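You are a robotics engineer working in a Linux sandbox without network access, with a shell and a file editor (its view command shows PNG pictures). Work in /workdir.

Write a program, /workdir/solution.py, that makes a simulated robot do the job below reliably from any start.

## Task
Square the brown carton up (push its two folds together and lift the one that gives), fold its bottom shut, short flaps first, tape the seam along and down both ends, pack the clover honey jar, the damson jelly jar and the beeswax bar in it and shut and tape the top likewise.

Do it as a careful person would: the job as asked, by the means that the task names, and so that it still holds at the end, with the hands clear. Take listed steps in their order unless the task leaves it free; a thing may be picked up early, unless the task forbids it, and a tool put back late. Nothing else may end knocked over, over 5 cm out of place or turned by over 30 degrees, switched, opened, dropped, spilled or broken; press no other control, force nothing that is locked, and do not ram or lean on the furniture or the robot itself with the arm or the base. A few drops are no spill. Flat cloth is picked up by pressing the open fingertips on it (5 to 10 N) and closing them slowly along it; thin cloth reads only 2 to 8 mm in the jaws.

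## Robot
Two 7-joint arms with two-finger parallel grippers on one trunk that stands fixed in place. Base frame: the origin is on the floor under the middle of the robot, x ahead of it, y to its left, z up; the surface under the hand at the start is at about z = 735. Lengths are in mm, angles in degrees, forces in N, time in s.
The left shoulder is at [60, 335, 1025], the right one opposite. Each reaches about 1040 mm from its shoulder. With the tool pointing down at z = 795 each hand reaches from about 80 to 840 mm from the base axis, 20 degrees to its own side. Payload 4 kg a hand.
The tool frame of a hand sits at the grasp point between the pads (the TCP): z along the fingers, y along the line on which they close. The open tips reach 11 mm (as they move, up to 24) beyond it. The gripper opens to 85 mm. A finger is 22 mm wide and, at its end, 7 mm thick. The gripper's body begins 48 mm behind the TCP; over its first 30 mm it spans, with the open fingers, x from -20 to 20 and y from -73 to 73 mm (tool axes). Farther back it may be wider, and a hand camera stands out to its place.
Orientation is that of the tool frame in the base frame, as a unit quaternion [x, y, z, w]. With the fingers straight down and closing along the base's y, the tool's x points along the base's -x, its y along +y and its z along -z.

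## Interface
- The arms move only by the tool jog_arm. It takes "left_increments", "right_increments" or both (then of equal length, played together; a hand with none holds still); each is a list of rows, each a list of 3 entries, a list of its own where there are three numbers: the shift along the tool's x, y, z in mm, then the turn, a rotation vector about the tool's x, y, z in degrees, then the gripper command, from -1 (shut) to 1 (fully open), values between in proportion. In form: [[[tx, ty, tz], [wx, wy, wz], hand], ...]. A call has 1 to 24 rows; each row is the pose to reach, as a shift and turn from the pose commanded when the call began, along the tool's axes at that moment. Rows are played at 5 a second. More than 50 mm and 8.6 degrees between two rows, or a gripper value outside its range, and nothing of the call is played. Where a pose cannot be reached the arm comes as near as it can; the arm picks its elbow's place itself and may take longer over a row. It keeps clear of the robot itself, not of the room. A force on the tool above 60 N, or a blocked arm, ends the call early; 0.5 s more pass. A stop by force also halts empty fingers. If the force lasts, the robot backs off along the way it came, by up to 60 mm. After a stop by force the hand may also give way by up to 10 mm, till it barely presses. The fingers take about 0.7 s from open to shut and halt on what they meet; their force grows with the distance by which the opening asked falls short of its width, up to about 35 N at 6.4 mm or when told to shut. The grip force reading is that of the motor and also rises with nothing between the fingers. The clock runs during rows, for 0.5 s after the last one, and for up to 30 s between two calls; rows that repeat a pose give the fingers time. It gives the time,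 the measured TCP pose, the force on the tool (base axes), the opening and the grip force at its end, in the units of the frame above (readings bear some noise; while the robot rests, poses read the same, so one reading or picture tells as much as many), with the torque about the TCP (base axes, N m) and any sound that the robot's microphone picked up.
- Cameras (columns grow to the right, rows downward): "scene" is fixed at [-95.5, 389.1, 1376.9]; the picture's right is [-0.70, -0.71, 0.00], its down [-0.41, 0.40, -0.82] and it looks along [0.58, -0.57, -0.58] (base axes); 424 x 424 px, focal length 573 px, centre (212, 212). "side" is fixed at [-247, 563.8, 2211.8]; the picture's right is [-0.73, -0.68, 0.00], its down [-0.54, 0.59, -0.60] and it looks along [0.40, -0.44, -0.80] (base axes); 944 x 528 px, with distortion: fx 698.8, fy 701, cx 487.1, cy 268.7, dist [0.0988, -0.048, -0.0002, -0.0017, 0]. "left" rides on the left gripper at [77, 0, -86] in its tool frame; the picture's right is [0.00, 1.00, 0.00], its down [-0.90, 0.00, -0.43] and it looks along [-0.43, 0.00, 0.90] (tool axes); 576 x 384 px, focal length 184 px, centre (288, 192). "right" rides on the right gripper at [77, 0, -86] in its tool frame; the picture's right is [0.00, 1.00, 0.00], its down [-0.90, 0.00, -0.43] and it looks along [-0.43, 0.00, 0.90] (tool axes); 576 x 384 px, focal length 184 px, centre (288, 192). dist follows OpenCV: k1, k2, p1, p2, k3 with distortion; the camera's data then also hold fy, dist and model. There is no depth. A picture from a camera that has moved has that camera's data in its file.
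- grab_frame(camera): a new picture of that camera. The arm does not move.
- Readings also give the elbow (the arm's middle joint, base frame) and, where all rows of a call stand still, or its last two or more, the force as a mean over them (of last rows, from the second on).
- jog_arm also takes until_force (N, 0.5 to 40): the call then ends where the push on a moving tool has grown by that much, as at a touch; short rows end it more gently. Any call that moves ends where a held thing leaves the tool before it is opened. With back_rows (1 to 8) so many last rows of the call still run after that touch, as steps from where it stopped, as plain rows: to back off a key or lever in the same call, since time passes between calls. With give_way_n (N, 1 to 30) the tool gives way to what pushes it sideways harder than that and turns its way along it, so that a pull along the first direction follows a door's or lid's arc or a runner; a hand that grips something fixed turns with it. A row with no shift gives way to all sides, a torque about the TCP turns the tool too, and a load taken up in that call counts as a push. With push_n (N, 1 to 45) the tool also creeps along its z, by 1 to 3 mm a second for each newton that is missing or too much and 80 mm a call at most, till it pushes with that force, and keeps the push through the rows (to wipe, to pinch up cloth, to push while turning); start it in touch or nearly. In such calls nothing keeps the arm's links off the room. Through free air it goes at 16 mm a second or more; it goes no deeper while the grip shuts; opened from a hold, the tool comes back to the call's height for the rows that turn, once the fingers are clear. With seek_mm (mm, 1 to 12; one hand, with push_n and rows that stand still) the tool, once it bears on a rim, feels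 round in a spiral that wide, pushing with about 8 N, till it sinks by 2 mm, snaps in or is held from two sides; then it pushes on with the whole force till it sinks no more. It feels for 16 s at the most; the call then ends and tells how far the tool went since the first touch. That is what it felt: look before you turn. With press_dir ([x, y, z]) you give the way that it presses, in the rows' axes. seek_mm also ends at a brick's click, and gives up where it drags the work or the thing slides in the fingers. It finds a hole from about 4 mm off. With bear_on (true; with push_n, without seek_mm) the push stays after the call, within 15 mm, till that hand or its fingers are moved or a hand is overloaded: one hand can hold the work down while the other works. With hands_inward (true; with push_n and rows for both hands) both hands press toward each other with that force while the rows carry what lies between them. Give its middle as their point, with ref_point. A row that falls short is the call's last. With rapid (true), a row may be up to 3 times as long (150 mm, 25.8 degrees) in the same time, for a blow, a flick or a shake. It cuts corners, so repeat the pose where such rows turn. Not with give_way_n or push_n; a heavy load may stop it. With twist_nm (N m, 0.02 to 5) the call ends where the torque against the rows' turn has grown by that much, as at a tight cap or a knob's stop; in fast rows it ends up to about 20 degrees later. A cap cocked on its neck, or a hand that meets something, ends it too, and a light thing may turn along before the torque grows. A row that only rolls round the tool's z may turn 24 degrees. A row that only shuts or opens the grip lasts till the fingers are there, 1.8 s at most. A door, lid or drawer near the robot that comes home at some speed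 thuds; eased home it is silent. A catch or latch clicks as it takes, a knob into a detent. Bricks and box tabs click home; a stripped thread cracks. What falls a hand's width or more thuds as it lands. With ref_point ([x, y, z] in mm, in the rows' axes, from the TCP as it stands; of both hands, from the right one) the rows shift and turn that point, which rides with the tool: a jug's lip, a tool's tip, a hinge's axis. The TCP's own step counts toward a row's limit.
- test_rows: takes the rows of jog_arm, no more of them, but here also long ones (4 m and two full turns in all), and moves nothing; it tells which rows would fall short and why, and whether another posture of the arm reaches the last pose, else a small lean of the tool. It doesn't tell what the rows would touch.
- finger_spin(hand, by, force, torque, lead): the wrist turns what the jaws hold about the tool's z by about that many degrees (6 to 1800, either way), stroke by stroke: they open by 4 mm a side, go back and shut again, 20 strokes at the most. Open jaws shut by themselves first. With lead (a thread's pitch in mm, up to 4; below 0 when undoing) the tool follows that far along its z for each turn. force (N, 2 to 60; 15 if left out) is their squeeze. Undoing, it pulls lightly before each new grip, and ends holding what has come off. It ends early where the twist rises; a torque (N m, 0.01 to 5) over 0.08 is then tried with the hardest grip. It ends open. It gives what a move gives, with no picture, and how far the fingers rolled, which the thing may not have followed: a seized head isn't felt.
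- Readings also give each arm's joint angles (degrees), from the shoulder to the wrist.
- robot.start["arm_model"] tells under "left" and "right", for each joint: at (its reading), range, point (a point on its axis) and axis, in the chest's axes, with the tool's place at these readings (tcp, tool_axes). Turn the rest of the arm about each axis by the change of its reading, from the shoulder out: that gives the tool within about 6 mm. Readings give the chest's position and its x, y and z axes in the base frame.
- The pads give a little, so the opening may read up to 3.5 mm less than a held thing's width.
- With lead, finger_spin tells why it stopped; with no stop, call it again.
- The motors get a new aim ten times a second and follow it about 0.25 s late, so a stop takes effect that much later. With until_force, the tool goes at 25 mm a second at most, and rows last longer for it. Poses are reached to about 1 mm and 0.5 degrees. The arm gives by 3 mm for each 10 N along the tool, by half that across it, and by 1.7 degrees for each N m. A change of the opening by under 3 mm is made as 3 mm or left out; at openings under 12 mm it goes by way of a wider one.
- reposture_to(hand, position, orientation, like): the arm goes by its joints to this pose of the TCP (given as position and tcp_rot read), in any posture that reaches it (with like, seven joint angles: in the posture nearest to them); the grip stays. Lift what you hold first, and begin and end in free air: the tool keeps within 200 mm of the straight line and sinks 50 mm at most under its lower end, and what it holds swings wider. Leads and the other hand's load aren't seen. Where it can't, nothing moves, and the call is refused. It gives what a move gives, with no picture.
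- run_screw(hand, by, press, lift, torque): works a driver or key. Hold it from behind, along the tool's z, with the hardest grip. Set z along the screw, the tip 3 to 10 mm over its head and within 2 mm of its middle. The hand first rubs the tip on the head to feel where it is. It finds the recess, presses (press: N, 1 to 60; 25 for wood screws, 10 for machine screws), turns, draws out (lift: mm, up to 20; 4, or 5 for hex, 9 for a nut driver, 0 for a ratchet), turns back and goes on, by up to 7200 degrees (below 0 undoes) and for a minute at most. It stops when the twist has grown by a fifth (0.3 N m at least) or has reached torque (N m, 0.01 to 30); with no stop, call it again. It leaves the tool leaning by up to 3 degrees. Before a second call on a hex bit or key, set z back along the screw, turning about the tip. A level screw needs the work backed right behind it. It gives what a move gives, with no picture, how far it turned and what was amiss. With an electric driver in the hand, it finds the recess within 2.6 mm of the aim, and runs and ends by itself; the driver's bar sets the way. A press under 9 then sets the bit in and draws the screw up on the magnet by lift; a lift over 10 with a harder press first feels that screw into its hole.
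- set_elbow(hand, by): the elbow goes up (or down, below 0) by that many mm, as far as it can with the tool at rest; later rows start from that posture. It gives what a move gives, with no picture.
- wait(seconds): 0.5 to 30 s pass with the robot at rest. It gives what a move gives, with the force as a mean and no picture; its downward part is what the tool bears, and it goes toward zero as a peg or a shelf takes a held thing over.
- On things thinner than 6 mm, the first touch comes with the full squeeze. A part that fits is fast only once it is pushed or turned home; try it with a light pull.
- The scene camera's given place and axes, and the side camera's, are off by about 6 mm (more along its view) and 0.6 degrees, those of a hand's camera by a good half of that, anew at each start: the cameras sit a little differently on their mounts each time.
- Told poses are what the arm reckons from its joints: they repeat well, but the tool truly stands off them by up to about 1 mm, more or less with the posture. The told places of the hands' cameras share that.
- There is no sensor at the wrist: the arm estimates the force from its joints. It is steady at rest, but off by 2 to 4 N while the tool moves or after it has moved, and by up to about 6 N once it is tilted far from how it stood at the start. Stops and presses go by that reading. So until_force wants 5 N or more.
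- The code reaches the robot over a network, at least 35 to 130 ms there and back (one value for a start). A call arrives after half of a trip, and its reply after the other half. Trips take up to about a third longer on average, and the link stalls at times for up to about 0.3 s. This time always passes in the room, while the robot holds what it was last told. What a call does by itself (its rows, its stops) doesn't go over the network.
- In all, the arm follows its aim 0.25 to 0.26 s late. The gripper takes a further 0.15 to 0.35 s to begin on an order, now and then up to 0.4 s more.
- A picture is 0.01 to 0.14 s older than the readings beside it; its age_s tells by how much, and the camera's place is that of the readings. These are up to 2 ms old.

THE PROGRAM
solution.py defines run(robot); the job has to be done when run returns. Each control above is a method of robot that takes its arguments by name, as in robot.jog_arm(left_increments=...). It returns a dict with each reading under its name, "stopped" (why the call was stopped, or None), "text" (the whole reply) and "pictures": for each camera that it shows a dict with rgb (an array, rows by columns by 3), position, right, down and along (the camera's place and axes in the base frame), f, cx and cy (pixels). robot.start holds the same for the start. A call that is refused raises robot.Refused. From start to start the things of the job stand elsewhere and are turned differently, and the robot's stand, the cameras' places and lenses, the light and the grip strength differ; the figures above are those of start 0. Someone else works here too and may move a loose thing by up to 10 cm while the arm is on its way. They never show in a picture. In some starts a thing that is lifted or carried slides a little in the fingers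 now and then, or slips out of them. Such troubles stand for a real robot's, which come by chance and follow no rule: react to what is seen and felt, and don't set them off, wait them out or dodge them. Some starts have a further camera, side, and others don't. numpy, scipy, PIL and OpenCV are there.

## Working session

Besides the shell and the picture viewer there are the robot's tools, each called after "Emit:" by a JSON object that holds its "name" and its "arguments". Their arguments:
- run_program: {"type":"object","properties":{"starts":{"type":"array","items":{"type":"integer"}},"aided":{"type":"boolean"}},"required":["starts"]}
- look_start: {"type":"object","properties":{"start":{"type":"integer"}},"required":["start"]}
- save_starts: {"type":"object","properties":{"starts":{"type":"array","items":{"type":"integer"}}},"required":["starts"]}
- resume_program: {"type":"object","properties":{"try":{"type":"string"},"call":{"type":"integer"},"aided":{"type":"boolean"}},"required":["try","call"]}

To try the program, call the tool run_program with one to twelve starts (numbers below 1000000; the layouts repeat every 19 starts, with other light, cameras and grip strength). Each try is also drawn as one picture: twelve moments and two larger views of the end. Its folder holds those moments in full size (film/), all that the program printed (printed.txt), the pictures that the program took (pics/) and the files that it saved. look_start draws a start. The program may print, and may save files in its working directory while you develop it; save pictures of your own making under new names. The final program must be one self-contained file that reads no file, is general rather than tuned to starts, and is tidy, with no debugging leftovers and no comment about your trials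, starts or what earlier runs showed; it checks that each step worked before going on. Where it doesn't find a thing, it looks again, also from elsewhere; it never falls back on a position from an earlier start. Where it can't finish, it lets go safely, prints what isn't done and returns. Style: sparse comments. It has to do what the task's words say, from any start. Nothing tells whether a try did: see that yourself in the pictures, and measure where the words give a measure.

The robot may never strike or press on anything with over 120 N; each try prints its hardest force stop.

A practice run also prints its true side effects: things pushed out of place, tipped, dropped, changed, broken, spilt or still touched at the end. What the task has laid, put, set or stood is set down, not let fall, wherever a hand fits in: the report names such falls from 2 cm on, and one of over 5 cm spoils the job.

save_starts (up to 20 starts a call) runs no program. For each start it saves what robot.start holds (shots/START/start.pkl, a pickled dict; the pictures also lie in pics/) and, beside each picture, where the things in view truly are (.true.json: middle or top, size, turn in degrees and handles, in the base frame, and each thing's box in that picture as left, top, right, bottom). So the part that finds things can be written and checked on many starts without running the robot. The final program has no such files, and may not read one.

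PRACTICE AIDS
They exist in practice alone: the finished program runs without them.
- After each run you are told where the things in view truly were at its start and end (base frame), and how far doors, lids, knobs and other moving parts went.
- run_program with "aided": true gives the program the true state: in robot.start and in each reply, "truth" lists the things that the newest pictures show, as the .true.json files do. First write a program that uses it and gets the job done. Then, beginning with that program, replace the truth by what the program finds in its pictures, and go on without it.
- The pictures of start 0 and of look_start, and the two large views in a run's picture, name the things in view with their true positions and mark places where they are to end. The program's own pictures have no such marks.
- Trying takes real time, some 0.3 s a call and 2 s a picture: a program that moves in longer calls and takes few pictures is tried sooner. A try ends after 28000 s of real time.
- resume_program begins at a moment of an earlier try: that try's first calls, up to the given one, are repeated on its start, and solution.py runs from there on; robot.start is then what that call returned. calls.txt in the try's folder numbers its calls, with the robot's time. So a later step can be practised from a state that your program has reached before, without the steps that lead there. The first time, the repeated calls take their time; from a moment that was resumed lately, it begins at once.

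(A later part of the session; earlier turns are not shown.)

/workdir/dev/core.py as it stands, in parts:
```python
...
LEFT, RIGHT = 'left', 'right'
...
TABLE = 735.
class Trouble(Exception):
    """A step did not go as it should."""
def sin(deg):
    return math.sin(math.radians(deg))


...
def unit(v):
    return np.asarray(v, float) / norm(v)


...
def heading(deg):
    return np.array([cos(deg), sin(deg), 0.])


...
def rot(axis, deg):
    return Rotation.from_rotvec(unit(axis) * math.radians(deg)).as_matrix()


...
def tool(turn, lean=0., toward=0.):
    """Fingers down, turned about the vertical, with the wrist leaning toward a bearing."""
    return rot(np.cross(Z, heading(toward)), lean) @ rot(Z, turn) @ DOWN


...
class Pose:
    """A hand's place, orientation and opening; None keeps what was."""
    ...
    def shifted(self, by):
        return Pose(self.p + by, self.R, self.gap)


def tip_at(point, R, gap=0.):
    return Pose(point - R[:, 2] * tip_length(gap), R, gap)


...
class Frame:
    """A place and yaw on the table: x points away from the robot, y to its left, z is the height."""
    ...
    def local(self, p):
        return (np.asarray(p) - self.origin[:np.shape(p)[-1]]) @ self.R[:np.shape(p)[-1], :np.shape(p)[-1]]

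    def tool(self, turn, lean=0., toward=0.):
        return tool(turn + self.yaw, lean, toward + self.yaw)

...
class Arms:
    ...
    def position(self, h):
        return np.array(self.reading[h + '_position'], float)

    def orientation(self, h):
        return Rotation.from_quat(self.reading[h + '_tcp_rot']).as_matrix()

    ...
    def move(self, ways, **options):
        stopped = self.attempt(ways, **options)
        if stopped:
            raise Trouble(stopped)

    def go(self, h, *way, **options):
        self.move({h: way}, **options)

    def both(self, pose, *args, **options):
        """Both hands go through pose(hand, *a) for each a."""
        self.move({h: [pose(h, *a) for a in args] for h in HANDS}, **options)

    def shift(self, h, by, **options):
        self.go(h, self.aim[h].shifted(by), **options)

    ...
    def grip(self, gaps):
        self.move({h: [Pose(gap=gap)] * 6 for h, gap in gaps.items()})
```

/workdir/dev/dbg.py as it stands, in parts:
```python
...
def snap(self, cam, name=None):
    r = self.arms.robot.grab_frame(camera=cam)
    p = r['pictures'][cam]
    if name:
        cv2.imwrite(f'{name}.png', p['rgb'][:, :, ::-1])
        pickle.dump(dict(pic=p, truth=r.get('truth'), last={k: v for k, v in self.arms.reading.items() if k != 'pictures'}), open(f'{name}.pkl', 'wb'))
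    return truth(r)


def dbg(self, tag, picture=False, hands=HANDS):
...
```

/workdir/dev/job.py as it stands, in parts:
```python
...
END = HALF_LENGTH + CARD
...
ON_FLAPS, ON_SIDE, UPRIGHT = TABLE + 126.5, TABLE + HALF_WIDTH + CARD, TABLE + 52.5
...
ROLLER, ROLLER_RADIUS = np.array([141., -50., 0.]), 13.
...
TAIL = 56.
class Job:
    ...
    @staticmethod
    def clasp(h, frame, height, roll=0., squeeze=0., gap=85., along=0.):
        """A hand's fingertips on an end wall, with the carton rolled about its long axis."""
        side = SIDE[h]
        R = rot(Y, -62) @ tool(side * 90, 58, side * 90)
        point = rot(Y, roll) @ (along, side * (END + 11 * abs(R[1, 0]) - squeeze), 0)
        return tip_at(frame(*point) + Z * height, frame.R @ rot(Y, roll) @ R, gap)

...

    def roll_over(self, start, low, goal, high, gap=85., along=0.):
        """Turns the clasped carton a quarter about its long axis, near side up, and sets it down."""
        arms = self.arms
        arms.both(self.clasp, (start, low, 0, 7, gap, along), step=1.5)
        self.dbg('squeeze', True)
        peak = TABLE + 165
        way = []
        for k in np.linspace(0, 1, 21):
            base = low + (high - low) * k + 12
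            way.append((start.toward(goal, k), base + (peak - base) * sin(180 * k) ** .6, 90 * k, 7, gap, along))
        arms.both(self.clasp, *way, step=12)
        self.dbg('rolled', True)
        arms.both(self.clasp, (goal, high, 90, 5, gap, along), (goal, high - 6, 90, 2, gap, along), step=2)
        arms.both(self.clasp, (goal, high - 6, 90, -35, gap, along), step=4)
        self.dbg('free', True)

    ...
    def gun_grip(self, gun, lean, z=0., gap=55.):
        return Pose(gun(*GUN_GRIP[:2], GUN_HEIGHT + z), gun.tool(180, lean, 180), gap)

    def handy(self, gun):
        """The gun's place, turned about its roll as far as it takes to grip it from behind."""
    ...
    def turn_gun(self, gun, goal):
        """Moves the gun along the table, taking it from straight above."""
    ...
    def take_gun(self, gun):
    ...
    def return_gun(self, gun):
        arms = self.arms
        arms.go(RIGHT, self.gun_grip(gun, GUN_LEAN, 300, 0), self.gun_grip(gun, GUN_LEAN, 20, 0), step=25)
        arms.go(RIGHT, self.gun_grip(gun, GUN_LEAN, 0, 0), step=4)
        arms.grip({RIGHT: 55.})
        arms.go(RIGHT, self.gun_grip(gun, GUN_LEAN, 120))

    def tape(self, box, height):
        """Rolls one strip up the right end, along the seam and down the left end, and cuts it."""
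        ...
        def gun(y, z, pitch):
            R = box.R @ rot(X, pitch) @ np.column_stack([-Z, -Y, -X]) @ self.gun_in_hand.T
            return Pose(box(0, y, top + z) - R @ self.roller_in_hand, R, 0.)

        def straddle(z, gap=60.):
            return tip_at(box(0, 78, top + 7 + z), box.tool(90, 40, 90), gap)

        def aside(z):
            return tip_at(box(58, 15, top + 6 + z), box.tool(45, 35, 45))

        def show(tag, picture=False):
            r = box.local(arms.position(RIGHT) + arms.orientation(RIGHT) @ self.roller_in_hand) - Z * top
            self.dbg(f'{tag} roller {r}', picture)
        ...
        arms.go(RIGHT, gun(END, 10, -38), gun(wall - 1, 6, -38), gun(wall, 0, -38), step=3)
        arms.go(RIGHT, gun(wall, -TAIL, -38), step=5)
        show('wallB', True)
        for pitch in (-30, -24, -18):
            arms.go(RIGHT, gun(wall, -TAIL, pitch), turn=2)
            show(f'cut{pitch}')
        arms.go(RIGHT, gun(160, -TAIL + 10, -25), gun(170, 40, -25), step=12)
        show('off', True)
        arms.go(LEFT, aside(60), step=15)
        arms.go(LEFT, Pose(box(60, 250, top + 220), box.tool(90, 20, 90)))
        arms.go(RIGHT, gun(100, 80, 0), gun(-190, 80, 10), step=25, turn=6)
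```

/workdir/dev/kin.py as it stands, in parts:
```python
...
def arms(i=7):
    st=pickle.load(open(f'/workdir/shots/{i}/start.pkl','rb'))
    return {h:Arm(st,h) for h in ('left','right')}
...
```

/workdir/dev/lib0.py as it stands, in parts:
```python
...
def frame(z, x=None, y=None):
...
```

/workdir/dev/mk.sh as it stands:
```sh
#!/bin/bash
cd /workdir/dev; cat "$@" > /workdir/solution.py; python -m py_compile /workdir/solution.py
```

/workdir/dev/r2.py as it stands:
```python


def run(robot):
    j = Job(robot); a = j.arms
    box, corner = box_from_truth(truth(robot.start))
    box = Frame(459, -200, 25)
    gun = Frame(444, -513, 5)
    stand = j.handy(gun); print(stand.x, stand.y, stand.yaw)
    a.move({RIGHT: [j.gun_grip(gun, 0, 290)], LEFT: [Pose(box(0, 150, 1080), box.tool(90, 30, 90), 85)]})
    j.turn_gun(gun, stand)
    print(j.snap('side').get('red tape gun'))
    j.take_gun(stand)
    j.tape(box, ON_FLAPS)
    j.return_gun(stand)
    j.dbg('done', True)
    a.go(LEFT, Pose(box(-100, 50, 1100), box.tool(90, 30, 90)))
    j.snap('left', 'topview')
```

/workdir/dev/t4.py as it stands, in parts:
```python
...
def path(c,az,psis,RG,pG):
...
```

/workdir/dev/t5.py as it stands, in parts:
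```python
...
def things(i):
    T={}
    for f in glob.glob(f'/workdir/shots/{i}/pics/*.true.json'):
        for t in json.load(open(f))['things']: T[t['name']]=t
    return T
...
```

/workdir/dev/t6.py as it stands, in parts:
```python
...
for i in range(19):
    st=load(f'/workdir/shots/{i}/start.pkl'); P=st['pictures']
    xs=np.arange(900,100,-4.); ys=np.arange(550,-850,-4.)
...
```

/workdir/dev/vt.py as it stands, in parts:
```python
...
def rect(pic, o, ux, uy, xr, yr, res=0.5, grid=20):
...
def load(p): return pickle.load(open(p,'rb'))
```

```bash
cd /workdir/dev
python - <<'E'
s=open('/workdir/dev/job.py').read()
a=s.index("        def show(tag, picture=False):"); b=s.index("        arms.go(LEFT, aside(60), step=15)")
s=s[:a]+'''        def roller():
            return box.local(arms.position(RIGHT) + arms.orientation(RIGHT) @ self.roller_in_hand) - Z * top

        def lean_on_wall(side, z, pitch):
            """Presses the roller on an end wall until the arm gives by a set amount; returns the aim for it."""
            y = END + ROLLER_RADIUS + 4
            arms.go(RIGHT, gun(side * y, z, pitch), step=4)
            y -= 11
            for _ in range(4):
                arms.go(RIGHT, gun(side * y, z, pitch), step=3)
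                give = side * roller()[1] - y
                show(f'give {give:.1f}')
                if 5 < give < 8:
                    return side * y
                y -= np.clip(1.2 * (6.5 - give), -5, 5)
            raise Trouble('the end wall was not felt with the roller')

        def show(tag, picture=False):
            self.dbg(f'{tag} roller {roller()}', picture, [RIGHT])
        arms.shift(RIGHT, Z * (top + 200 - arms.aim[RIGHT].p[2]), step=25)
        arms.go(LEFT, straddle(110), straddle(60))
        arms.go(LEFT, straddle(0), step=8)
        arms.go(LEFT, straddle(-9), step=3)
        arms.go(RIGHT, gun(-190, 60, 20), step=25, turn=6)
        arms.go(RIGHT, gun(-150, 0, 20), gun(-142, -TAIL, 20), step=15)
        wall = lean_on_wall(-1, -TAIL, 20)
        arms.go(RIGHT, gun(wall, 0, 20), step=5)
        show('upA')
        arms.go(RIGHT, gun(wall, 15, 20), gun(-111, 15, 18), gun(-107, 10.5, 16), step=3, turn=3)
        arms.go(RIGHT, gun(-70, 10.5, 5), gun(-25, 10.5, 0), step=7, turn=3)
        show('half', True)
        arms.go(LEFT, straddle(-4, 68), straddle(40, 68), step=6)
        arms.go(LEFT, aside(40).shifted(box.R @ (20, 60, 0)), aside(20))
        arms.go(LEFT, aside(-10), step=4)
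        arms.go(RIGHT, gun(40, 10, -10), gun(105, 9.5, -38), step=7, turn=3)
        arms.go(RIGHT, gun(120, 9.5, -38), gun(127, 8, -38), gun(130, 2, -38), step=3)
        show('edgeB', True)
        wall = lean_on_wall(1, -3, -38)
        arms.go(RIGHT, gun(wall, -TAIL, -38), step=5)
        show('wallB', True)
        for pitch in (-30, -24, -18, -12):
            arms.go(RIGHT, gun(wall, -TAIL, pitch), turn=2)
            show(f'cut{pitch}')
            if 'snap' in arms.sounds[-2:]: break
        arms.go(RIGHT, gun(160, -TAIL + 10, -25), gun(170, 40, -25), step=12)
        show('off', True)
'''+s[b:]
open('/workdir/dev/job.py','w').write(s)
E
./mk.sh core.py job.py dbg.py r2.py
```

```text
(no output)
```

Emit:
{"name": "resume_program", "arguments": {"try": "025_start7", "call": 55, "aided": true}}

```text
start 7: the program ran to its end; ended at 249 s after 48 calls; force stops 0; side effects: none; picture: runs/030_start7/film.png
truly, at the start (base frame, mm): brown carton middle [412.0, -151.0, 737.0], turned -90.0 degrees; clover honey jar middle [482.0, 173.0, 768.0], turned -95.0 degrees; brown carton inside top [367.0, -151.0, 813.0], turned -90.0 degrees; damson jelly jar middle [558.0, 68.0, 768.0], turned 1.0 degrees; beeswax bar middle [346.0, 61.0, 747.0], turned 84.0 degrees; brown carton back top flap middle [500.0, -302.0, 746.0], turned to 0.0 degrees (shut 90.0, open 0.0); brown carton back wall middle [411.0, -301.0, 746.0], turned to 178.0 degrees (shut 90.0, open 0.0); brown carton back bottom flap middle [322.0, -300.0, 746.0], turned to 0.0 degrees (shut 90.0, open 0.0); brown carton front top flap middle [501.0, -152.0, 737.0], turned to 0.0 degrees (shut 90.0, open 0.0); brown carton left top flap middle [497.0, -117.0, 743.0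], turned to 0.0 degrees (shut 90.0, open 0.0); brown carton left wall middle [412.0, -116.0, 743.0], turned to 2.0 degrees (shut 90.0, open 0.0); red tape gun middle [444.0, -513.0, 764.0], turned 5.0 degrees; brown carton front bottom flap middle [323.0, -150.0, 737.0], turned to 0.0 degrees (shut 90.0, open 0.0); brown carton left bottom flap middle [327.0, -115.0, 743.0], turned to 0.0 degrees (shut 90.0, open 0.0); carton leaflet middle [759.0, -200.0, 868.0], turned -90.0 degrees
truly, at the end (base frame, mm): brown carton middle [390.0, -232.0, 861.0], turned -64.0 degrees; clover honey jar middle [482.0, 173.0, 768.0], turned -95.0 degrees; brown carton inside top [459.0, -199.0, 906.0], turned -64.0 degrees; damson jelly jar middle [558.0, 68.0, 768.0], turned 1.0 degrees; beeswax bar middle [346.0, 63.0, 747.0], turned 85.0 degrees; red tape gun middle [442.0, -519.0, 764.0], turned 14.0 degrees; brown carton front bottom flap middle [424.0, -216.0, 912.0], turned to 90.3 degrees (shut 90.0, open 0.0); brown carton left bottom flap middle [426.0, -135.0, 908.0], turned to 90.0 degrees (shut 90.0, open 0.0); brown carton back bottom flap middle [495.0, -186.0, 912.0], turned to 90.3 degrees (shut 90.0, open 0.0); brown carton right bottom flap middle [493.0, -266.0, 908.0], turned to 90.0 degrees (shut 90.0, open 0.0); brown carton left wall middle [411.0, -100.0, 861.0], turned to 88.3 degrees (shut 90.0, open 0.0); brown carton right wall middle [509.0, -301.0, 861.0], turned to 88.3 degrees (shut 90.0, open 0.0); brown carton right top flap middle [508.0, -301.0, 777.0], turned to 0.1 degrees (shut 90.0, open 0.0); brown carton back wall middle [530.0, -169.0, 861.0], turned to 91.7 degrees (shut 90.0, open 0.0); brown carton front top flap middle [390.0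, -232.0, 773.0], turned to 1.1 degrees (shut 90.0, open 0.0); brown carton left top flap middle [411.0, -100.0, 777.0], turned to 0.0 degrees (shut 90.0, open 0.0)
truly, parts that move: brown carton back top flap turns from 90 (shut) to 0 (open) degrees: 0 at the start, 0 to 2.4 on the way, 1.1 at the end; brown carton back wall turns from 90 (shut) to 0 (open) degrees: 178 at the start, 91.6 to 178 on the way, 91.7 at the end; brown carton back bottom flap turns from 90 (shut) to 0 (open) degrees: 0 at the start, 0 to 90.3 on the way, 90.3 at the end; brown carton front top flap turns from 90 (shut) to 0 (open) degrees: 0 at the start, -0.4 to 1.2 on the way, 1.1 at the end; brown carton left top flap turns from 90 (shut) to 0 (open) degrees: 0 at the start, 0 to 0 on the way, 0 at the end; brown carton left wall turns from 90 (shut) to 0 (open) degrees: 2 at the start, 2 to 88.4 on the way, 88.3 at the end; brown carton front bottom flap turns from 90 (shut) to 0 (open) degrees: 0 at the start, 0 to 90.3 on the way, 90.3 at the end; brown carton left bottom flap turns from 90 (shut) to 0 (open) degrees: 0 at the start, 0 to 90 on the way, 90 at the end
447.03851345440523 -519.1902478996553 15.0
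{'name': 'red tape gun', 'centre': [447.0, -519.0, 764.0], 'size': [307.0, 125.0, 58.0], 'yaw': 15.0, 'tilt': 0, 'foot_top_z': [735.0, 793.0], 'handles': [[361.0, -559.0, 764.0]]}
[gun] t=157.8 
   r [ 407.5 -546.   763.8] lag [-1.2  0.  -0.2] F [-0.7 -0.8 -0.7] T [-0.   0.1  0.1] 21.8 -95 62 -44 132 38 -12 49
[give 5.9 roller [  -1.4 -125.4  -57.9]] t=180.8 
   r [ 550.2 -397.2 1020. ] lag [ 0.5 -2.6  0. ] F [ 2.9 -5.9 -5.8] T [-0.4  0.   0.5] 21.8 -75 79 -116 107 67 64 159
[upA roller [  -1.5 -124.7   -2.2]] t=183.8 ['rip']
   r [ 549.9 -396.9 1075.5] lag [ 0.2 -2.3 -0.5] F [ 2.2 -3.5 -5.7] T [-0.4  0.1  0.2] 21.8 -74 74 -121 101 62 68 160
[half roller [  0.3 -23.2  14.5]] t=191.9 ['rip', 'rip', 'rip', 'rip']
   r [ 483.7 -253.4 1112.9] lag [-0.2  0.1  3.7] F [ 2.8 -1.8  4.4] T [0.3 0.3 0.3] 21.8 -70 49 -125 118 69 60 133
   ST bbf=90.3 btf=1.2 fbf=90.3 ftf=1.0 lbf=90.0 ltf=0.0 lw=88.3 rbf=90.0 rtf=0.1 | box 459 -200 25.4
[edgeB roller [ -0.1 129.1   1.7]] t=211.6 ['rip', 'rip', 'rip', 'rip', 'rip']
   r [ 367.9   -2.9 1081.7] lag [ 0.7  0.3 -0.8] F [ 2.1 -1.  -4.4] T [0.1 0.4 0.2] 21.8 -58 -22 -122 109 47 52 125
   ST bbf=90.3 btf=1.4 fbf=90.3 ftf=0.7 lbf=90.0 ltf=0.0 lw=88.3 rbf=90.0 rtf=0.1 | box 459 -200 25.4
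[give 6.0 roller [ -0.1 125.5  -4.8]] t=214.1 ['rip']
   r [ 370.8  -10.2 1077.3] lag [-0.9  2.6 -0.2] F [ 1.6  3.7 -5.4] T [0.5 0.5 0. ] 21.8 -58 -21 -121 111 48 50 124
[wallB roller [  7.3 123.7 -35.7]] t=216.9 ['rip', 'snap', 'rip', 'snap']
   r [ 367.9   -1.6 1040.5] lag [-3.8 11.2 16. ] F [-5.2 11.4 34. ] T [-1.  -0.7  0.1] 22.6 -59 -29 -122 114 50 45 117
   ST bbf=90.3 btf=1.7 fbf=90.3 ftf=0.3 lbf=90.0 ltf=0.0 lw=88.3 rbf=90.0 rtf=0.1 | box 460 -202 25.8
[cut-30 roller [  9.  127.1 -34.2]] t=218.7 
   r [ 377.2  -19.9 1053.7] lag [-4.6 14.6 18.7] F [-6.6 14.2 40.5] T [-1.1 -0.7 -0.1] 22.6 -57 -21 -118 118 53 41 114
[off roller [  0.1 169.5  40.1]] t=221.5 
   r [ 367.2   -2.9 1135.7] lag [ 0.1  0.1 -0.1] F [ 3.1 -0.6 -6.8] T [0.1 0.  0.2] 21.8 -53 -10 -119 105 46 56 126
   ST bbf=90.3 btf=0.8 fbf=90.3 ftf=1.2 lbf=90.0 ltf=0.0 lw=88.3 rbf=90.0 | box 460 -202 25.7
[done] t=246.2 
   l [ 409.3   51.8 1133. ] lag [ 1.6 -0.1 -0.8] F [-1.   1.6  1.7] T [-0.2 -0.1  0.1] 0.0 -15 11 -55 87 0 69 27
   r [ 407.1 -546.4  884.9] lag [-1.6 -0.4  0.9] F [ 3.5 -0.9 -1.8] T [-0.1  0.5  0.2] 54.8 -111 57 -76 130 59 15 15
   ST bbf=90.3 fbf=90.3 ftf=1.1 lbf=90.0 ltf=0.0 lw=88.3 rbf=90.0 rtf=0.1 | box 460 -200 26.0
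```

```bash
cd /workdir/dev; tail -1 ../runs/030_start7/calls.txt; cat > r4.py <<'E'


def lookat(target, cam, up):
    a = unit(np.asarray(target, float) - cam)
    d = -unit(up - a * np.dot(up, a))
    R = np.column_stack([np.cross(d, a), d, a]) @ np.column_stack([[0, 1, 0], unit([-0.903, 0, -0.43]), unit([-0.43, 0, 0.903])]).T
    return Pose(cam - R @ np.array([77., 0, -86]), R, 85)


def run(robot):
    j = Job(robot); a = j.arms
    g = Frame(442, -519, 14); box = Frame(460, -200, 26)
    a.go(RIGHT, lookat(g(115, -35, 790), g(115, -35, 950), heading(194)))
    j.snap('right', 'g1')
    a.go(RIGHT, lookat(g(115, -35, 790), g(115, -35, 915), heading(194)))
    j.snap('right', 'g2')
    a.go(LEFT, lookat(box(0, 113, 880), box(0, 250, 960), Z))
    j.snap('left', 'b1')
    a.go(RIGHT, a.aim[RIGHT].shifted(Z * 120), lookat(box(0, -113, 880), box(-20, -250, 1000), Z))
    j.snap('right', 'b2')
E
./mk.sh core.py job.py dbg.py r4.py
```

```text
103 248.7 s grab_frame
```

Emit:
{"name": "resume_program", "arguments": {"try": "030_start7", "call": 103, "aided": true}}

```text
start 7: the program crashed; ended at 257 s after 2 calls; force stops 0; side effects: none; picture: runs/031_start7/film.png
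truly, at the start (base frame, mm): brown carton middle [412.0, -151.0, 737.0], turned -90.0 degrees; clover honey jar middle [482.0, 173.0, 768.0], turned -95.0 degrees; brown carton inside top [367.0, -151.0, 813.0], turned -90.0 degrees; damson jelly jar middle [558.0, 68.0, 768.0], turned 1.0 degrees; beeswax bar middle [346.0, 61.0, 747.0], turned 84.0 degrees; brown carton back top flap middle [500.0, -302.0, 746.0], turned to 0.0 degrees (shut 90.0, open 0.0); brown carton back wall middle [411.0, -301.0, 746.0], turned to 178.0 degrees (shut 90.0, open 0.0); brown carton back bottom flap middle [322.0, -300.0, 746.0], turned to 0.0 degrees (shut 90.0, open 0.0); brown carton front top flap middle [501.0, -152.0, 737.0], turned to 0.0 degrees (shut 90.0, open 0.0); brown carton left top flap middle [497.0, -117.0, 743.0], turned to 0.0 degrees (shut 90.0, open 0.0); brown carton left wall middle [412.0, -116.0, 743.0], turned to 2.0 degrees (shut 90.0, open 0.0); red tape gun middle [444.0, -513.0, 764.0], turned 5.0 degrees; brown carton front bottom flap middle [323.0, -150.0, 737.0], turned to 0.0 degrees (shut 90.0, open 0.0); brown carton left bottom flap middle [327.0, -115.0, 743.0], turned to 0.0 degrees (shut 90.0, open 0.0); carton leaflet middle [759.0, -200.0, 868.0], turned -90.0 degrees
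truly, at the end (base frame, mm): brown carton middle [390.0, -232.0, 861.0], turned -64.0 degrees; clover honey jar middle [482.0, 173.0, 768.0], turned -95.0 degrees; brown carton inside top [459.0, -199.0, 906.0], turned -64.0 degrees; damson jelly jar middle [558.0, 68.0, 768.0], turned 1.0 degrees; beeswax bar middle [346.0, 63.0, 747.0], turned 85.0 degrees; red tape gun middle [442.0, -519.0, 764.0], turned 14.0 degrees; brown carton front bottom flap middle [424.0, -216.0, 912.0], turned to 90.3 degrees (shut 90.0, open 0.0); brown carton left bottom flap middle [426.0, -135.0, 908.0], turned to 90.0 degrees (shut 90.0, open 0.0); brown carton right wall middle [509.0, -301.0, 861.0], turned to 88.3 degrees (shut 90.0, open 0.0); brown carton right top flap middle [508.0, -301.0, 777.0], turned to 0.1 degrees (shut 90.0, open 0.0); brown carton back bottom flap middle [495.0, -186.0, 912.0], turned to 90.3 degrees (shut 90.0, open 0.0); brown carton right bottom flap middle [493.0, -266.0, 908.0], turned to 90.0 degrees (shut 90.0, open 0.0); brown carton left wall middle [411.0, -100.0, 861.0], turned to 88.3 degrees (shut 90.0, open 0.0); brown carton back wall middle [530.0, -169.0, 861.0], turned to 91.7 degrees (shut 90.0, open 0.0); brown carton front top flap middle [390.0, -232.0, 773.0], turned to 1.1 degrees (shut 90.0, open 0.0); brown carton left top flap middle [411.0, -100.0, 777.0], turned to 0.0 degrees (shut 90.0, open 0.0)
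truly, parts that move: brown carton back top flap turns from 90 (shut) to 0 (open) degrees: 0 at the start, 0 to 2.4 on the way, 1.1 at the end; brown carton back wall turns from 90 (shut) to 0 (open) degrees: 178 at the start, 91.6 to 178 on the way, 91.7 at the end; brown carton back bottom flap turns from 90 (shut) to 0 (open) degrees: 0 at the start, 0 to 90.3 on the way, 90.3 at the end; brown carton front top flap turns from 90 (shut) to 0 (open) degrees: 0 at the start, -0.4 to 1.2 on the way, 1.1 at the end; brown carton left top flap turns from 90 (shut) to 0 (open) degrees: 0 at the start, 0 to 0 on the way, 0 at the end; brown carton left wall turns from 90 (shut) to 0 (open) degrees: 2 at the start, 2 to 88.4 on the way, 88.3 at the end; brown carton front bottom flap turns from 90 (shut) to 0 (open) degrees: 0 at the start, 0 to 90.3 on the way, 90.3 at the end; brown carton left bottom flap turns from 90 (shut) to 0 (open) degrees: 0 at the start, 0 to 90 on the way, 90 at the end
   NOTE ['right hand out of reach, approached as far as the arm can: row 16 (row 16: joint 6, 7 at its end (1 is at the shoulder); short by 6.0 mm and 5.0 degrees)']
Traceback (most recent call last):
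  File "solution.py", line 540, in run
    a.go(RIGHT, lookat(g(115, -35, 790), g(115, -35, 950), heading(194)))
    ~~~~^^^^^^^^^^^^^^^^^^^^^^^^^^^^^^^^^^^^^^^^^^^^^^^^^^^^^^^^^^^^^^^^^
  File "solution.py", line 213, in go
    self.move({h: way}, **options)
    ~~~~~~~~~^^^^^^^^^^^^^^^^^^^^^
  File "solution.py", line 210, in move
    raise Trouble(stopped)
<run_path>.Trouble: the right hand is out of reach
```

```bash
cd /workdir/dev; sed -i 's/heading(194)/heading(14)/g' r4.py; ./mk.sh core.py job.py dbg.py r4.py
```

```text
(no output)
```

Emit:
{"name": "resume_program", "arguments": {"try": "030_start7", "call": 103}}

```text
start 7: the program crashed; ended at 255 s after 5 calls; force stops 0; side effects: none; picture: runs/032_start7/film.png
truly, at the start (base frame, mm): brown carton middle [412.0, -151.0, 737.0], turned -90.0 degrees; clover honey jar middle [482.0, 173.0, 768.0], turned -95.0 degrees; brown carton inside top [367.0, -151.0, 813.0], turned -90.0 degrees; damson jelly jar middle [558.0, 68.0, 768.0], turned 1.0 degrees; beeswax bar middle [346.0, 61.0, 747.0], turned 84.0 degrees; brown carton back top flap middle [500.0, -302.0, 746.0], turned to 0.0 degrees (shut 90.0, open 0.0); brown carton back wall middle [411.0, -301.0, 746.0], turned to 178.0 degrees (shut 90.0, open 0.0); brown carton back bottom flap middle [322.0, -300.0, 746.0], turned to 0.0 degrees (shut 90.0, open 0.0); brown carton front top flap middle [501.0, -152.0, 737.0], turned to 0.0 degrees (shut 90.0, open 0.0); brown carton left top flap middle [497.0, -117.0, 743.0], turned to 0.0 degrees (shut 90.0, open 0.0); brown carton left wall middle [412.0, -116.0, 743.0], turned to 2.0 degrees (shut 90.0, open 0.0); red tape gun middle [444.0, -513.0, 764.0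], turned 5.0 degrees; brown carton front bottom flap middle [323.0, -150.0, 737.0], turned to 0.0 degrees (shut 90.0, open 0.0); brown carton left bottom flap middle [327.0, -115.0, 743.0], turned to 0.0 degrees (shut 90.0, open 0.0); carton leaflet middle [759.0, -200.0, 868.0], turned -90.0 degrees
truly, at the end (base frame, mm): brown carton middle [390.0, -232.0, 861.0], turned -64.0 degrees; clover honey jar middle [482.0, 173.0, 768.0], turned -95.0 degrees; brown carton inside top [459.0, -199.0, 906.0], turned -64.0 degrees; damson jelly jar middle [558.0, 68.0, 768.0], turned 1.0 degrees; beeswax bar middle [346.0, 63.0, 747.0], turned 85.0 degrees; brown carton left bottom flap middle [426.0, -135.0, 908.0], turned to 90.0 degrees (shut 90.0, open 0.0); brown carton left wall middle [411.0, -100.0, 861.0], turned to 88.3 degrees (shut 90.0, open 0.0); red tape gun middle [442.0, -519.0, 764.0], turned 14.0 degrees; brown carton front bottom flap middle [424.0, -216.0, 912.0], turned to 90.3 degrees (shut 90.0, open 0.0); brown carton left top flap middle [411.0, -100.0, 777.0], turned to 0.0 degrees (shut 90.0, open 0.0); brown carton back bottom flap middle [495.0, -186.0, 912.0], turned to 90.3 degrees (shut 90.0, open 0.0); brown carton back wall middle [530.0, -169.0, 861.0], turned to 91.7 degrees (shut 90.0, open 0.0); brown carton front top flap middle [390.0, -232.0, 773.0], turned to 1.1 degrees (shut 90.0, open 0.0); brown carton right bottom flap middle [493.0, -266.0, 908.0], turned to 90.0 degrees (shut 90.0, open 0.0); brown carton right top flap middle [508.0, -301.0, 777.0], turned to 0.1 degrees (shut 90.0, open 0.0); brown carton back top flap middle [529.0, -169.0, 773.0], turned to 1.1 degrees (shut 90.0, open 0.0)
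truly, parts that move: brown carton back top flap turns from 90 (shut) to 0 (open) degrees: 0 at the start, 0 to 1.1 on the way, 1.1 at the end; brown carton back wall turns from 90 (shut) to 0 (open) degrees: 178 at the start, 91.7 to 178 on the way, 91.7 at the end; brown carton back bottom flap turns from 90 (shut) to 0 (open) degrees: 0 at the start, 0 to 90.3 on the way, 90.3 at the end; brown carton front top flap turns from 90 (shut) to 0 (open) degrees: 0 at the start, 0 to 1.1 on the way, 1.1 at the end; brown carton left top flap turns from 90 (shut) to 0 (open) degrees: 0 at the start, 0 to 0 on the way, 0 at the end; brown carton left wall turns from 90 (shut) to 0 (open) degrees: 2 at the start, 2 to 88.3 on the way, 88.3 at the end; brown carton front bottom flap turns from 90 (shut) to 0 (open) degrees: 0 at the start, 0 to 90.3 on the way, 90.3 at the end; brown carton left bottom flap turns from 90 (shut) to 0 (open) degrees: 0 at the start, 0 to 90 on the way, 90 at the end
   NOTE ['left hand out of reach, approached as far as the arm can: row 7 (row 7: joint 4 at its end (1 is at the shoulder); short by 32.0 mm and 6.0 degrees)']
Traceback (most recent call last):
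  File "solution.py", line 544, in run
    a.go(LEFT, lookat(box(0, 113, 880), box(0, 250, 960), Z))
    ~~~~^^^^^^^^^^^^^^^^^^^^^^^^^^^^^^^^^^^^^^^^^^^^^^^^^^^^^
  File "solution.py", line 213, in go
    self.move({h: way}, **options)
    ~~~~~~~~~^^^^^^^^^^^^^^^^^^^^^
  File "solution.py", line 210, in move
    raise Trouble(stopped)
<run_path>.Trouble: the left hand is out of reach
```

```bash
cd /workdir/dev; python - <<'E'
from vt import *
ims=[]
for n,z in (('g1',790),('g2',790),('g2',738)):
    p=load(f'/workdir/runs/032_start7/{n}.pkl')['pic']
    for k in ('position','right','down','along'): p[k]=np.array(p[k])
    G=rot(Z,14)
    ims.append(rect(p,[442,-519,z],G@X,G@Y,(20,180),(-90,70),res=.36,grid=20))
cv2.imwrite('/workdir/v/a.png',np.hstack(ims))
E
```

```text
(no output)
```

View /workdir/v/a.png

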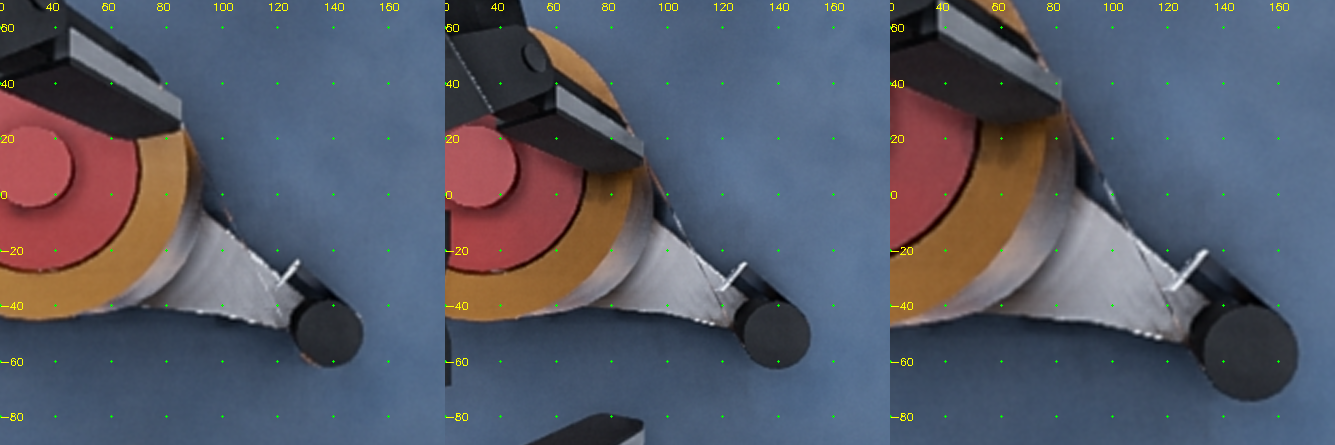

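```bash
cd /workdir/dev
python - <<'E'
s=open('/workdir/dev/job.py').read()
a=s.index("        arms.go(RIGHT, gun(40, 10, -10)"); b=s.index("        arms.go(LEFT, aside(60), step=15)")
s=s[:a]+'''        arms.go(RIGHT, gun(40, 10.5, -10), gun(105, 10.5, -20), step=7, turn=3)
        arms.go(RIGHT, gun(120, 10.5, -20), gun(127, 9, -22), gun(131, 4, -28), step=3, turn=3)
        arms.go(RIGHT, gun(131, 0, -52), turn=4)
        show('edgeB', True)
        wall = lean_on_wall(1, -3, -52)
        arms.go(RIGHT, gun(wall, -TAIL, -52), step=5)
        show('wallB', True)
        for pitch in (-40, -34, -28, -22):
            arms.go(RIGHT, gun(wall, -TAIL, pitch), turn=2)
            show(f'cut{pitch}')
            if 'snap' in arms.sounds[-2:]: break
        arms.go(RIGHT, gun(160, -TAIL, -35), gun(170, 40, -25), step=12)
        show('off', True)
'''+s[b:]
s=s.replace("def roll_over(self, start, low, goal, high, gap=85., along=0.):","def roll_over(self, start, low, goal, high, gap, skew=0.):")
s=s.replace("gap=85., along=0.):\n        \"\"\"A hand","gap=85., skew=0.):\n        \"\"\"A hand")
s=s.replace("""        point = rot(Y, roll) @ (along, side * (END + 11 * abs(R[1, 0]) - squeeze), 0)
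        return tip_at(frame(*point) + Z * height, frame.R""","""        point = frame(0, side * (END + 11 * abs(R[1, 0]) - squeeze), height - side * skew * sin(roll))
        return tip_at(point, frame.R""").replace("gap, along)","gap, skew)")
s+='''
    def turn_over(self, box, low, goal, high):
        """Takes the stiff carton between the hands and turns it a quarter."""
        arms = self.arms
        arms.both(self.clasp, (box, low + 150, 0, -50, 60), (box, low, 0, -25, 60), (box, low, 0, 0, 60), step=20)
        self.roll_over(box, low, goal, high, 60)
        arms.both(self.clasp, (goal, high + 150, 90, -50, 60))

    def pick(self, spot, height, width):
        arms = self.arms
        R = spot.tool(0)
        arms.go(LEFT, Pose(spot(0, 0, TABLE + 150), R, min(85, width + 28)), Pose(spot(0, 0, height + 50)))
        arms.go(LEFT, Pose(spot(0, 0, height)), step=15)
        arms.grip({LEFT: width - 6})
        self.dbg('picked', False, [LEFT])
        arms.shift(LEFT, Z * 12, step=5)

    def put_in(self, goal, width):
        arms = self.arms
        high = UPRIGHT + 200
        arms.shift(LEFT, Z * (high - arms.aim[LEFT].p[2]), step=25)
        arms.go(LEFT, Pose(goal.p + Z * (high - goal.p[2]), goal.R), step=25)
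        arms.go(LEFT, Pose(goal.p + Z * 15), step=20)
        arms.go(LEFT, Pose(goal.p), step=3)
        self.dbg('down', 'side', [LEFT])
        arms.grip({LEFT: width + 10})
        arms.shift(LEFT, Z * (high - goal.p[2]), step=20)

    def pack(self, box, bar, jars):
        self.pick(bar, TABLE + 26, 42)
        self.put_in(Pose(box(0, 52, TABLE + 38), box.tool(0, 15, -90)), 42)
        for side, jar in zip((1, -1), jars):
            self.pick(jar, TABLE + 50, 54)
            self.put_in(Pose(box(32 * side, -2, TABLE + 54), box.tool(90 - 90 * side)), 54)
'''
open('/workdir/dev/job.py','w').write(s)
E
cat > r2.py <<'E'


def run(robot):
    j = Job(robot); a = j.arms
    box = Frame(459, -200, 25)
    gun = Frame(444, -513, 5)
    stand = j.handy(gun)
    a.move({RIGHT: [j.gun_grip(gun, 0, 290)], LEFT: [Pose(box(0, 150, 1080), box.tool(90, 30, 90), 85)]})
    j.turn_gun(gun, stand)
    j.take_gun(stand)
    j.tape(box, ON_FLAPS)
    j.return_gun(stand)
    j.dbg('done', True)
    mid = Frame(460, -170, 15)
    j.turn_over(box, ON_FLAPS, mid, ON_SIDE)
    j.turn_over(mid, ON_SIDE, box, UPRIGHT)
    j.dbg('upright', True)
E
./mk.sh core.py job.py dbg.py r2.py
```

```text
(no output)
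```

Emit:
{"name": "resume_program", "arguments": {"try": "025_start7", "call": 55, "aided": true}}

```text
start 7: the program crashed; ended at 255 s after 48 calls; force stops 0; side effects: none; picture: runs/033_start7/film.png
truly, at the start (base frame, mm): brown carton middle [412.0, -151.0, 737.0], turned -90.0 degrees; clover honey jar middle [482.0, 173.0, 768.0], turned -95.0 degrees; brown carton inside top [367.0, -151.0, 813.0], turned -90.0 degrees; damson jelly jar middle [558.0, 68.0, 768.0], turned 1.0 degrees; beeswax bar middle [346.0, 61.0, 747.0], turned 84.0 degrees; brown carton back top flap middle [500.0, -302.0, 746.0], turned to 0.0 degrees (shut 90.0, open 0.0); brown carton back wall middle [411.0, -301.0, 746.0], turned to 178.0 degrees (shut 90.0, open 0.0); brown carton back bottom flap middle [322.0, -300.0, 746.0], turned to 0.0 degrees (shut 90.0, open 0.0); brown carton front top flap middle [501.0, -152.0, 737.0], turned to 0.0 degrees (shut 90.0, open 0.0); brown carton left top flap middle [497.0, -117.0, 743.0], turned to 0.0 degrees (shut 90.0, open 0.0); brown carton left wall middle [412.0, -116.0, 743.0], turned to 2.0 degrees (shut 90.0, open 0.0); red tape gun middle [444.0, -513.0, 764.0], turned 5.0 degrees; brown carton front bottom flap middle [323.0, -150.0, 737.0], turned to 0.0 degrees (shut 90.0, open 0.0); brown carton left bottom flap middle [327.0, -115.0, 743.0], turned to 0.0 degrees (shut 90.0, open 0.0); carton leaflet middle [759.0, -200.0, 868.0], turned -90.0 degrees
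truly, at the end (base frame, mm): brown carton middle [390.0, -232.0, 861.0], turned -64.0 degrees; clover honey jar middle [482.0, 173.0, 768.0], turned -95.0 degrees; brown carton inside top [459.0, -198.0, 906.0], turned -64.0 degrees; damson jelly jar middle [558.0, 68.0, 768.0], turned 1.0 degrees; beeswax bar middle [346.0, 63.0, 747.0], turned 85.0 degrees; brown carton right bottom flap middle [493.0, -266.0, 908.0], turned to 90.0 degrees (shut 90.0, open 0.0); brown carton right wall middle [509.0, -300.0, 861.0], turned to 88.3 degrees (shut 90.0, open 0.0); brown carton left bottom flap middle [427.0, -134.0, 908.0], turned to 90.0 degrees (shut 90.0, open 0.0); brown carton left wall middle [411.0, -99.0, 861.0], turned to 88.3 degrees (shut 90.0, open 0.0); brown carton front bottom flap middle [424.0, -215.0, 912.0], turned to 90.2 degrees (shut 90.0, open 0.0); brown carton back bottom flap middle [496.0, -185.0, 912.0], turned to 90.3 degrees (shut 90.0, open 0.0); brown carton right top flap middle [509.0, -301.0, 777.0], turned to 0.1 degrees (shut 90.0, open 0.0); brown carton back wall middle [530.0, -168.0, 861.0], turned to 91.7 degrees (shut 90.0, open 0.0); brown carton left top flap middle [411.0, -99.0, 777.0], turned to 0.0 degrees (shut 90.0, open 0.0); red tape gun middle [447.0, -518.0, 764.0], turned 14.0 degrees; brown carton front top flap middle [391.0, -232.0, 773.0], turned to 1.0 degrees (shut 90.0, open 0.0)
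truly, parts that move: brown carton back top flap turns from 90 (shut) to 0 (open) degrees: 0 at the start, 0 to 1.2 on the way, 1.2 at the end; brown carton back wall turns from 90 (shut) to 0 (open) degrees: 178 at the start, 91.6 to 178 on the way, 91.7 at the end; brown carton back bottom flap turns from 90 (shut) to 0 (open) degrees: 0 at the start, 0 to 90.3 on the way, 90.3 at the end; brown carton front top flap turns from 90 (shut) to 0 (open) degrees: 0 at the start, 0 to 1.1 on the way, 1 at the end; brown carton left top flap turns from 90 (shut) to 0 (open) degrees: 0 at the start, 0 to 0 on the way, 0 at the end; brown carton left wall turns from 90 (shut) to 0 (open) degrees: 2 at the start, 2 to 88.4 on the way, 88.3 at the end; brown carton front bottom flap turns from 90 (shut) to 0 (open) degrees: 0 at the start, 0 to 90.3 on the way, 90.2 at the end; brown carton left bottom flap turns from 90 (shut) to 0 (open) degrees: 0 at the start, 0 to 90 on the way, 90 at the end
  1053.1] lag [ 0.1  0.1 -1.3] F [ 2.7 -2.1 -4.5] T [0.1 0.2 0.2] 21.8 -78 -29 -154 104 57 68 117
   ST bbf=90.3 btf=1.1 fbf=90.3 ftf=1.1 lbf=90.0 ltf=0.0 lw=88.3 rbf=90.0 rtf=0.1 | box 459 -200 25.4
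[give 5.8 roller [  0.1 125.3  -5. ]] t=216.4 ['rip']
   r [ 354.1   24.3 1051.6] lag [-1.6  2.8  0.2] F [-0.5  3.9 -2.6] T [0.5 0.8 0. ] 21.8 -75 -29 -150 106 57 65 116
[wallB roller [ -0.1 125.  -57.9]] t=219.2 ['rip']
   r [354.   24.2 998.5] lag [-1.7  2.7  0.1] F [ 2.8  2.4 -2.7] T [0.6 0.8 0.1] 21.8 -81 -33 -158 109 61 63 106
   ST bbf=90.3 btf=1.2 fbf=90.3 ftf=1.1 lbf=90.0 ltf=0.0 lw=88.3 rbf=90.0 | box 460 -202 25.9
[cut-40 roller [  0.1 125.4 -57.5]] t=221.5 ['snap']
   r [ 367.6   -4.5 1021.2] lag [-1.6  3.  -0.1] F [ 1.7  2.2 -6.6] T [0.7 0.4 0.2] 21.8 -77 -23 -147 116 60 52 106
[off roller [ -1.2 170.1  40.3]] t=224.8 
   r [ 367.1   -2.6 1136. ] lag [-0.   0.4  0.2] F [ 1.3 -1.6 -6.2] T [0.3 0.1 0.1] 21.8 -75 -6 -145 105 51 60 122
   ST bbf=90.3 btf=1.2 fbf=90.2 ftf=1.0 lbf=90.0 ltf=0.0 lw=88.3 rbf=90.0 | box 460 -202 25.8
[done] t=248.8 
   l [ 409.2   51.7 1133.3] lag [ 1.5 -0.2 -0.5] F [-2.6  1.   0.5] T [-0.1 -0.3  0.2] 0.0 -14 11 -55 86 0 69 26
   r [ 408.  -545.7  884.4] lag [-0.7  0.3  0.4] F [ 1.9 -0.4 -1. ] T [-0.   0.5  0.2] 54.8 -108 50 -68 131 20 8 53
   ST bbf=90.3 fbf=90.2 ftf=1.0 lbf=90.0 ltf=0.0 lw=88.3 rbf=90.0 rtf=0.1 | box 460 -200 26.0
   NOTE ['left hand out of reach, approached as far as the arm can: row 6 (row 6: joint 4 at its end (1 is at the shoulder); short by 8.0 mm and 4.0 degrees)']
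Traceback (most recent call last):
  File "solution.py", line 577, in run
    j.turn_over(box, ON_FLAPS, mid, ON_SIDE)
    ~~~~~~~~~~~^^^^^^^^^^^^^^^^^^^^^^^^^^^^^
  File "solution.py", line 485, in turn_over
    arms.both(self.clasp, (box, low + 150, 0, -50, 60), (box, low, 0, -25, 60), (box, low, 0, 0, 60), step=20)
    ~~~~~~~~~^^^^^^^^^^^^^^^^^^^^^^^^^^^^^^^^^^^^^^^^^^^^^^^^^^^^^^^^^^^^^^^^^^^^^^^^^^^^^^^^^^^^^^^^^^^^^^^^^
  File "solution.py", line 217, in both
    self.move({h: [pose(h, *a) for a in args] for h in HANDS}, **options)
    ~~~~~~~~~^^^^^^^^^^^^^^^^^^^^^^^^^^^^^^^^^^^^^^^^^^^^^^^^^^^^^^^^^^^^
  File "solution.py", line 210, in move
    raise Trouble(stopped)
<run_path>.Trouble: the left hand is out of reach
```

```bash
cd /workdir/dev
tail -4 ../runs/033_start7/calls.txt; python - <<'E'
import sys,pickle,glob; sys.path.insert(0,'.')
from t5 import things
from vt import *
ims=[]
for i in range(19):
    T=things(i); L=T.get('carton leaflet'); g=[T[k] for k in T if 'gun' in k]
    f=lambda v:[int(x) for x in v]
    print(i,'c',f(T['brown carton']['centre']),int(T['brown carton']['yaw']+90),'leaf',L and (f(L['centre'][:2]),int(L['yaw']+90)),'gun',[(f(t['centre'][:2]),int(t['yaw'])) for t in g],*[f(T[k]['centre'][:2]) for k in ('clover honey jar','damson jelly jar','beeswax bar')])
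    S=pickle.load(open(f'/workdir/shots/{i}/start.pkl','rb'))
    out=[]
    for h,yr in (('left',(-170,560)),('right',(-900,-170))):
        p=S['pictures'][h]
        for k in ('position','right','down','along'): p[k]=np.array(p[k])
        out.append(rect(p,[0,0,735],-Y,X,(-yr[1],-yr[0]),(120,900),res=4.4,grid=0))
    im=np.hstack(out)
    for x in (200,400,600,800):
        for y in range(-800,600,200): cv2.circle(im,(int((560-y)/4.4),int((900-x)/4.4)),1,(0,255,0) if y else (0,0,255),-1)
    cv2.putText(im,str(i),(3,16),0,.6,(0,255,255),2); ims.append(im)
ims.append(ims[0]*0)
cv2.imwrite('/workdir/v/a.png',np.vstack([np.hstack(ims[k:k+4]) for k in range(0,20,4)]))
E
```

```text
100 248.8 s jog_arm
101 248.9 s grab_frame
102 253.5 s jog_arm
103 255.3 s jog_arm
0 c [499, -106, 737] -10 leaf ([738, -299], 0) gun [] [410, 66] [304, 23] [659, 30]
1 c [350, 59, 737] 31 leaf ([736, -140], -7) gun [] [514, 164] [458, 269] [298, 303]
2 c [393, -129, 737] -3 leaf ([692, -204], -15) gun [] [236, -46] [311, 73] [600, 133]
3 c [399, -126, 737] -10 leaf ([723, -201], 5) gun [] [320, 67] [464, 112] [608, 82]
4 c [368, -175, 737] -2 leaf ([711, -269], 2) gun [([394, -581], 23)] [254, 26] [498, 52] [360, 75]
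5 c [497, -128, 737] 6 leaf None gun [] [581, 99] [664, 55] [481, 190]
6 c [392, 60, 737] 0 leaf ([792, -161], 11) gun [] [414, 227] [560, 214] [678, 147]
7 c [412, -151, 737] 0 leaf ([759, -200], 0) gun [([444, -513], 5)] [482, 173] [558, 68] [346, 61]
8 c [345, -27, 737] 14 leaf ([748, -127], -2) gun [([568, -547], 5)] [443, 163] [595, -20] [561, 97]
9 c [388, -251, 737] 34 leaf ([784, -343], -1) gun [([471, -614], -11)] [478, -10] [334, -8] [634, 48]
10 c [417, -99, 737] 27 leaf ([759, -150], 0) gun [([511, -469], 3)] [469, 111] [293, 125] [527, 252]
11 c [480, -205, 737] 0 leaf None gun [] [343, 15] [483, 87] [649, 0]
12 c [343, 0, 737] 21 leaf ([684, -97], -2) gun [([508, -447], 24)] [313, 308] [414, 241] [520, 132]
13 c [472, -126, 737] -26 leaf ([746, -117], 8) gun [([531, -538], -14)] [563, 66] [414, 99] [667, 196]
14 c [323, -162, 737] 73 leaf ([723, -143], -7) gun [([387, -609], 11)] [436, 174] [426, 15] [337, 189]
15 c [428, -140, 737] -21 leaf ([701, -67], 5) gun [] [437, 109] [444, 205] [323, 107]Traceback (most recent call last):
  File "<stdin>", line 8, in <module>
KeyError: 'brown carton'
```

View /workdir/v/a.png

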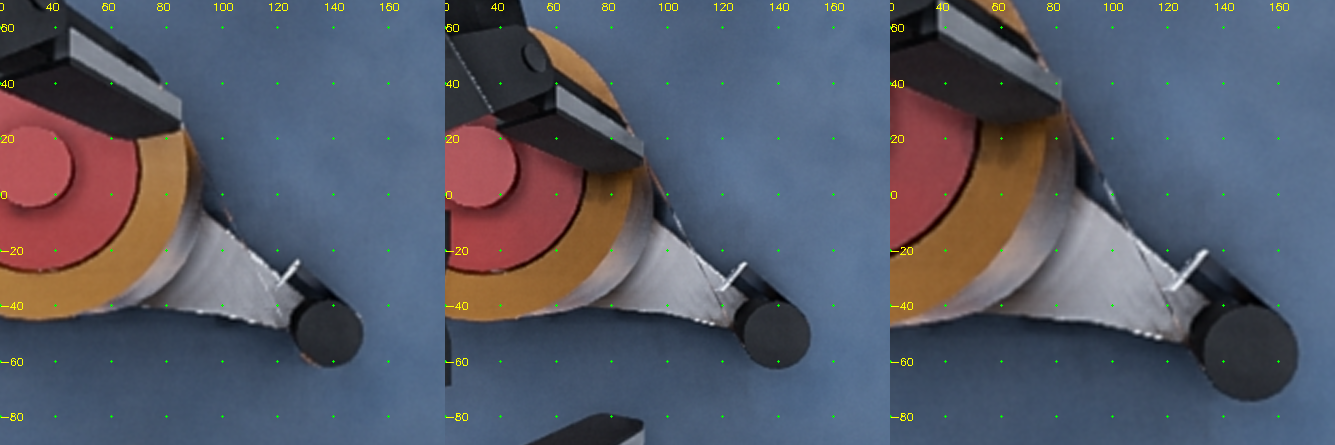

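```bash
cd /workdir/dev; cat > t7.py <<'E'
import sys,pickle,glob; sys.path.insert(0,'.')
from t5 import things
from vt import *
ims=[]
for i in range(19):
    T=things(i)
    if i>15: print(i,{k:(T[k]['centre'][:2],T[k].get('yaw')) for k in T if 'flap' not in k and 'wall' not in k and 'inside' not in k})
    S=pickle.load(open(f'/workdir/shots/{i}/start.pkl','rb'))
    out=[]
    for h,yr in (('left',(-170,560)),('right',(-900,-170))):
        p=S['pictures'][h]
        for k in ('position','right','down','along'): p[k]=np.array(p[k])
        out.append(rect(p,[0,0,735],-Y,X,(-yr[1],-yr[0]),(120,900),res=4.4,grid=0))
    im=np.hstack(out)
    for x in (200,400,600,800):
        for y in range(-800,600,200): cv2.circle(im,(int((560-y)/4.4),int((900-x)/4.4)),1,(0,255,0) if y else (0,0,255),-1)
    cv2.putText(im,str(i),(3,16),0,.6,(0,255,255),2); ims.append(im)
ims.append(ims[0]*0)
cv2.imwrite('/workdir/v/a.png',np.vstack([np.hstack(ims[k:k+4]) for k in range(0,20,4)]))
E
python t7.py
```

```text
16 {'clover honey jar': ([325.0, 24.0], 59.0), 'damson jelly jar': ([532.0, 102.0], 0.0), 'beeswax bar': ([440.0, -16.0], -23.0), 'red tape gun': ([464.0, -550.0], 22.0), 'carton leaflet': ([779.0, -277.0], -91.0)}
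17 {'brown carton': ([612.0, -71.0], -95.0), 'clover honey jar': ([412.0, 215.0], -101.0), 'damson jelly jar': ([498.0, 113.0], 60.0), 'beeswax bar': ([643.0, 248.0], 86.0)}
18 {'brown carton': ([412.0, -56.0], -63.0), 'clover honey jar': ([483.0, 136.0], 15.0), 'damson jelly jar': ([612.0, 239.0], -117.0), 'beeswax bar': ([598.0, 31.0], 172.0)}
```

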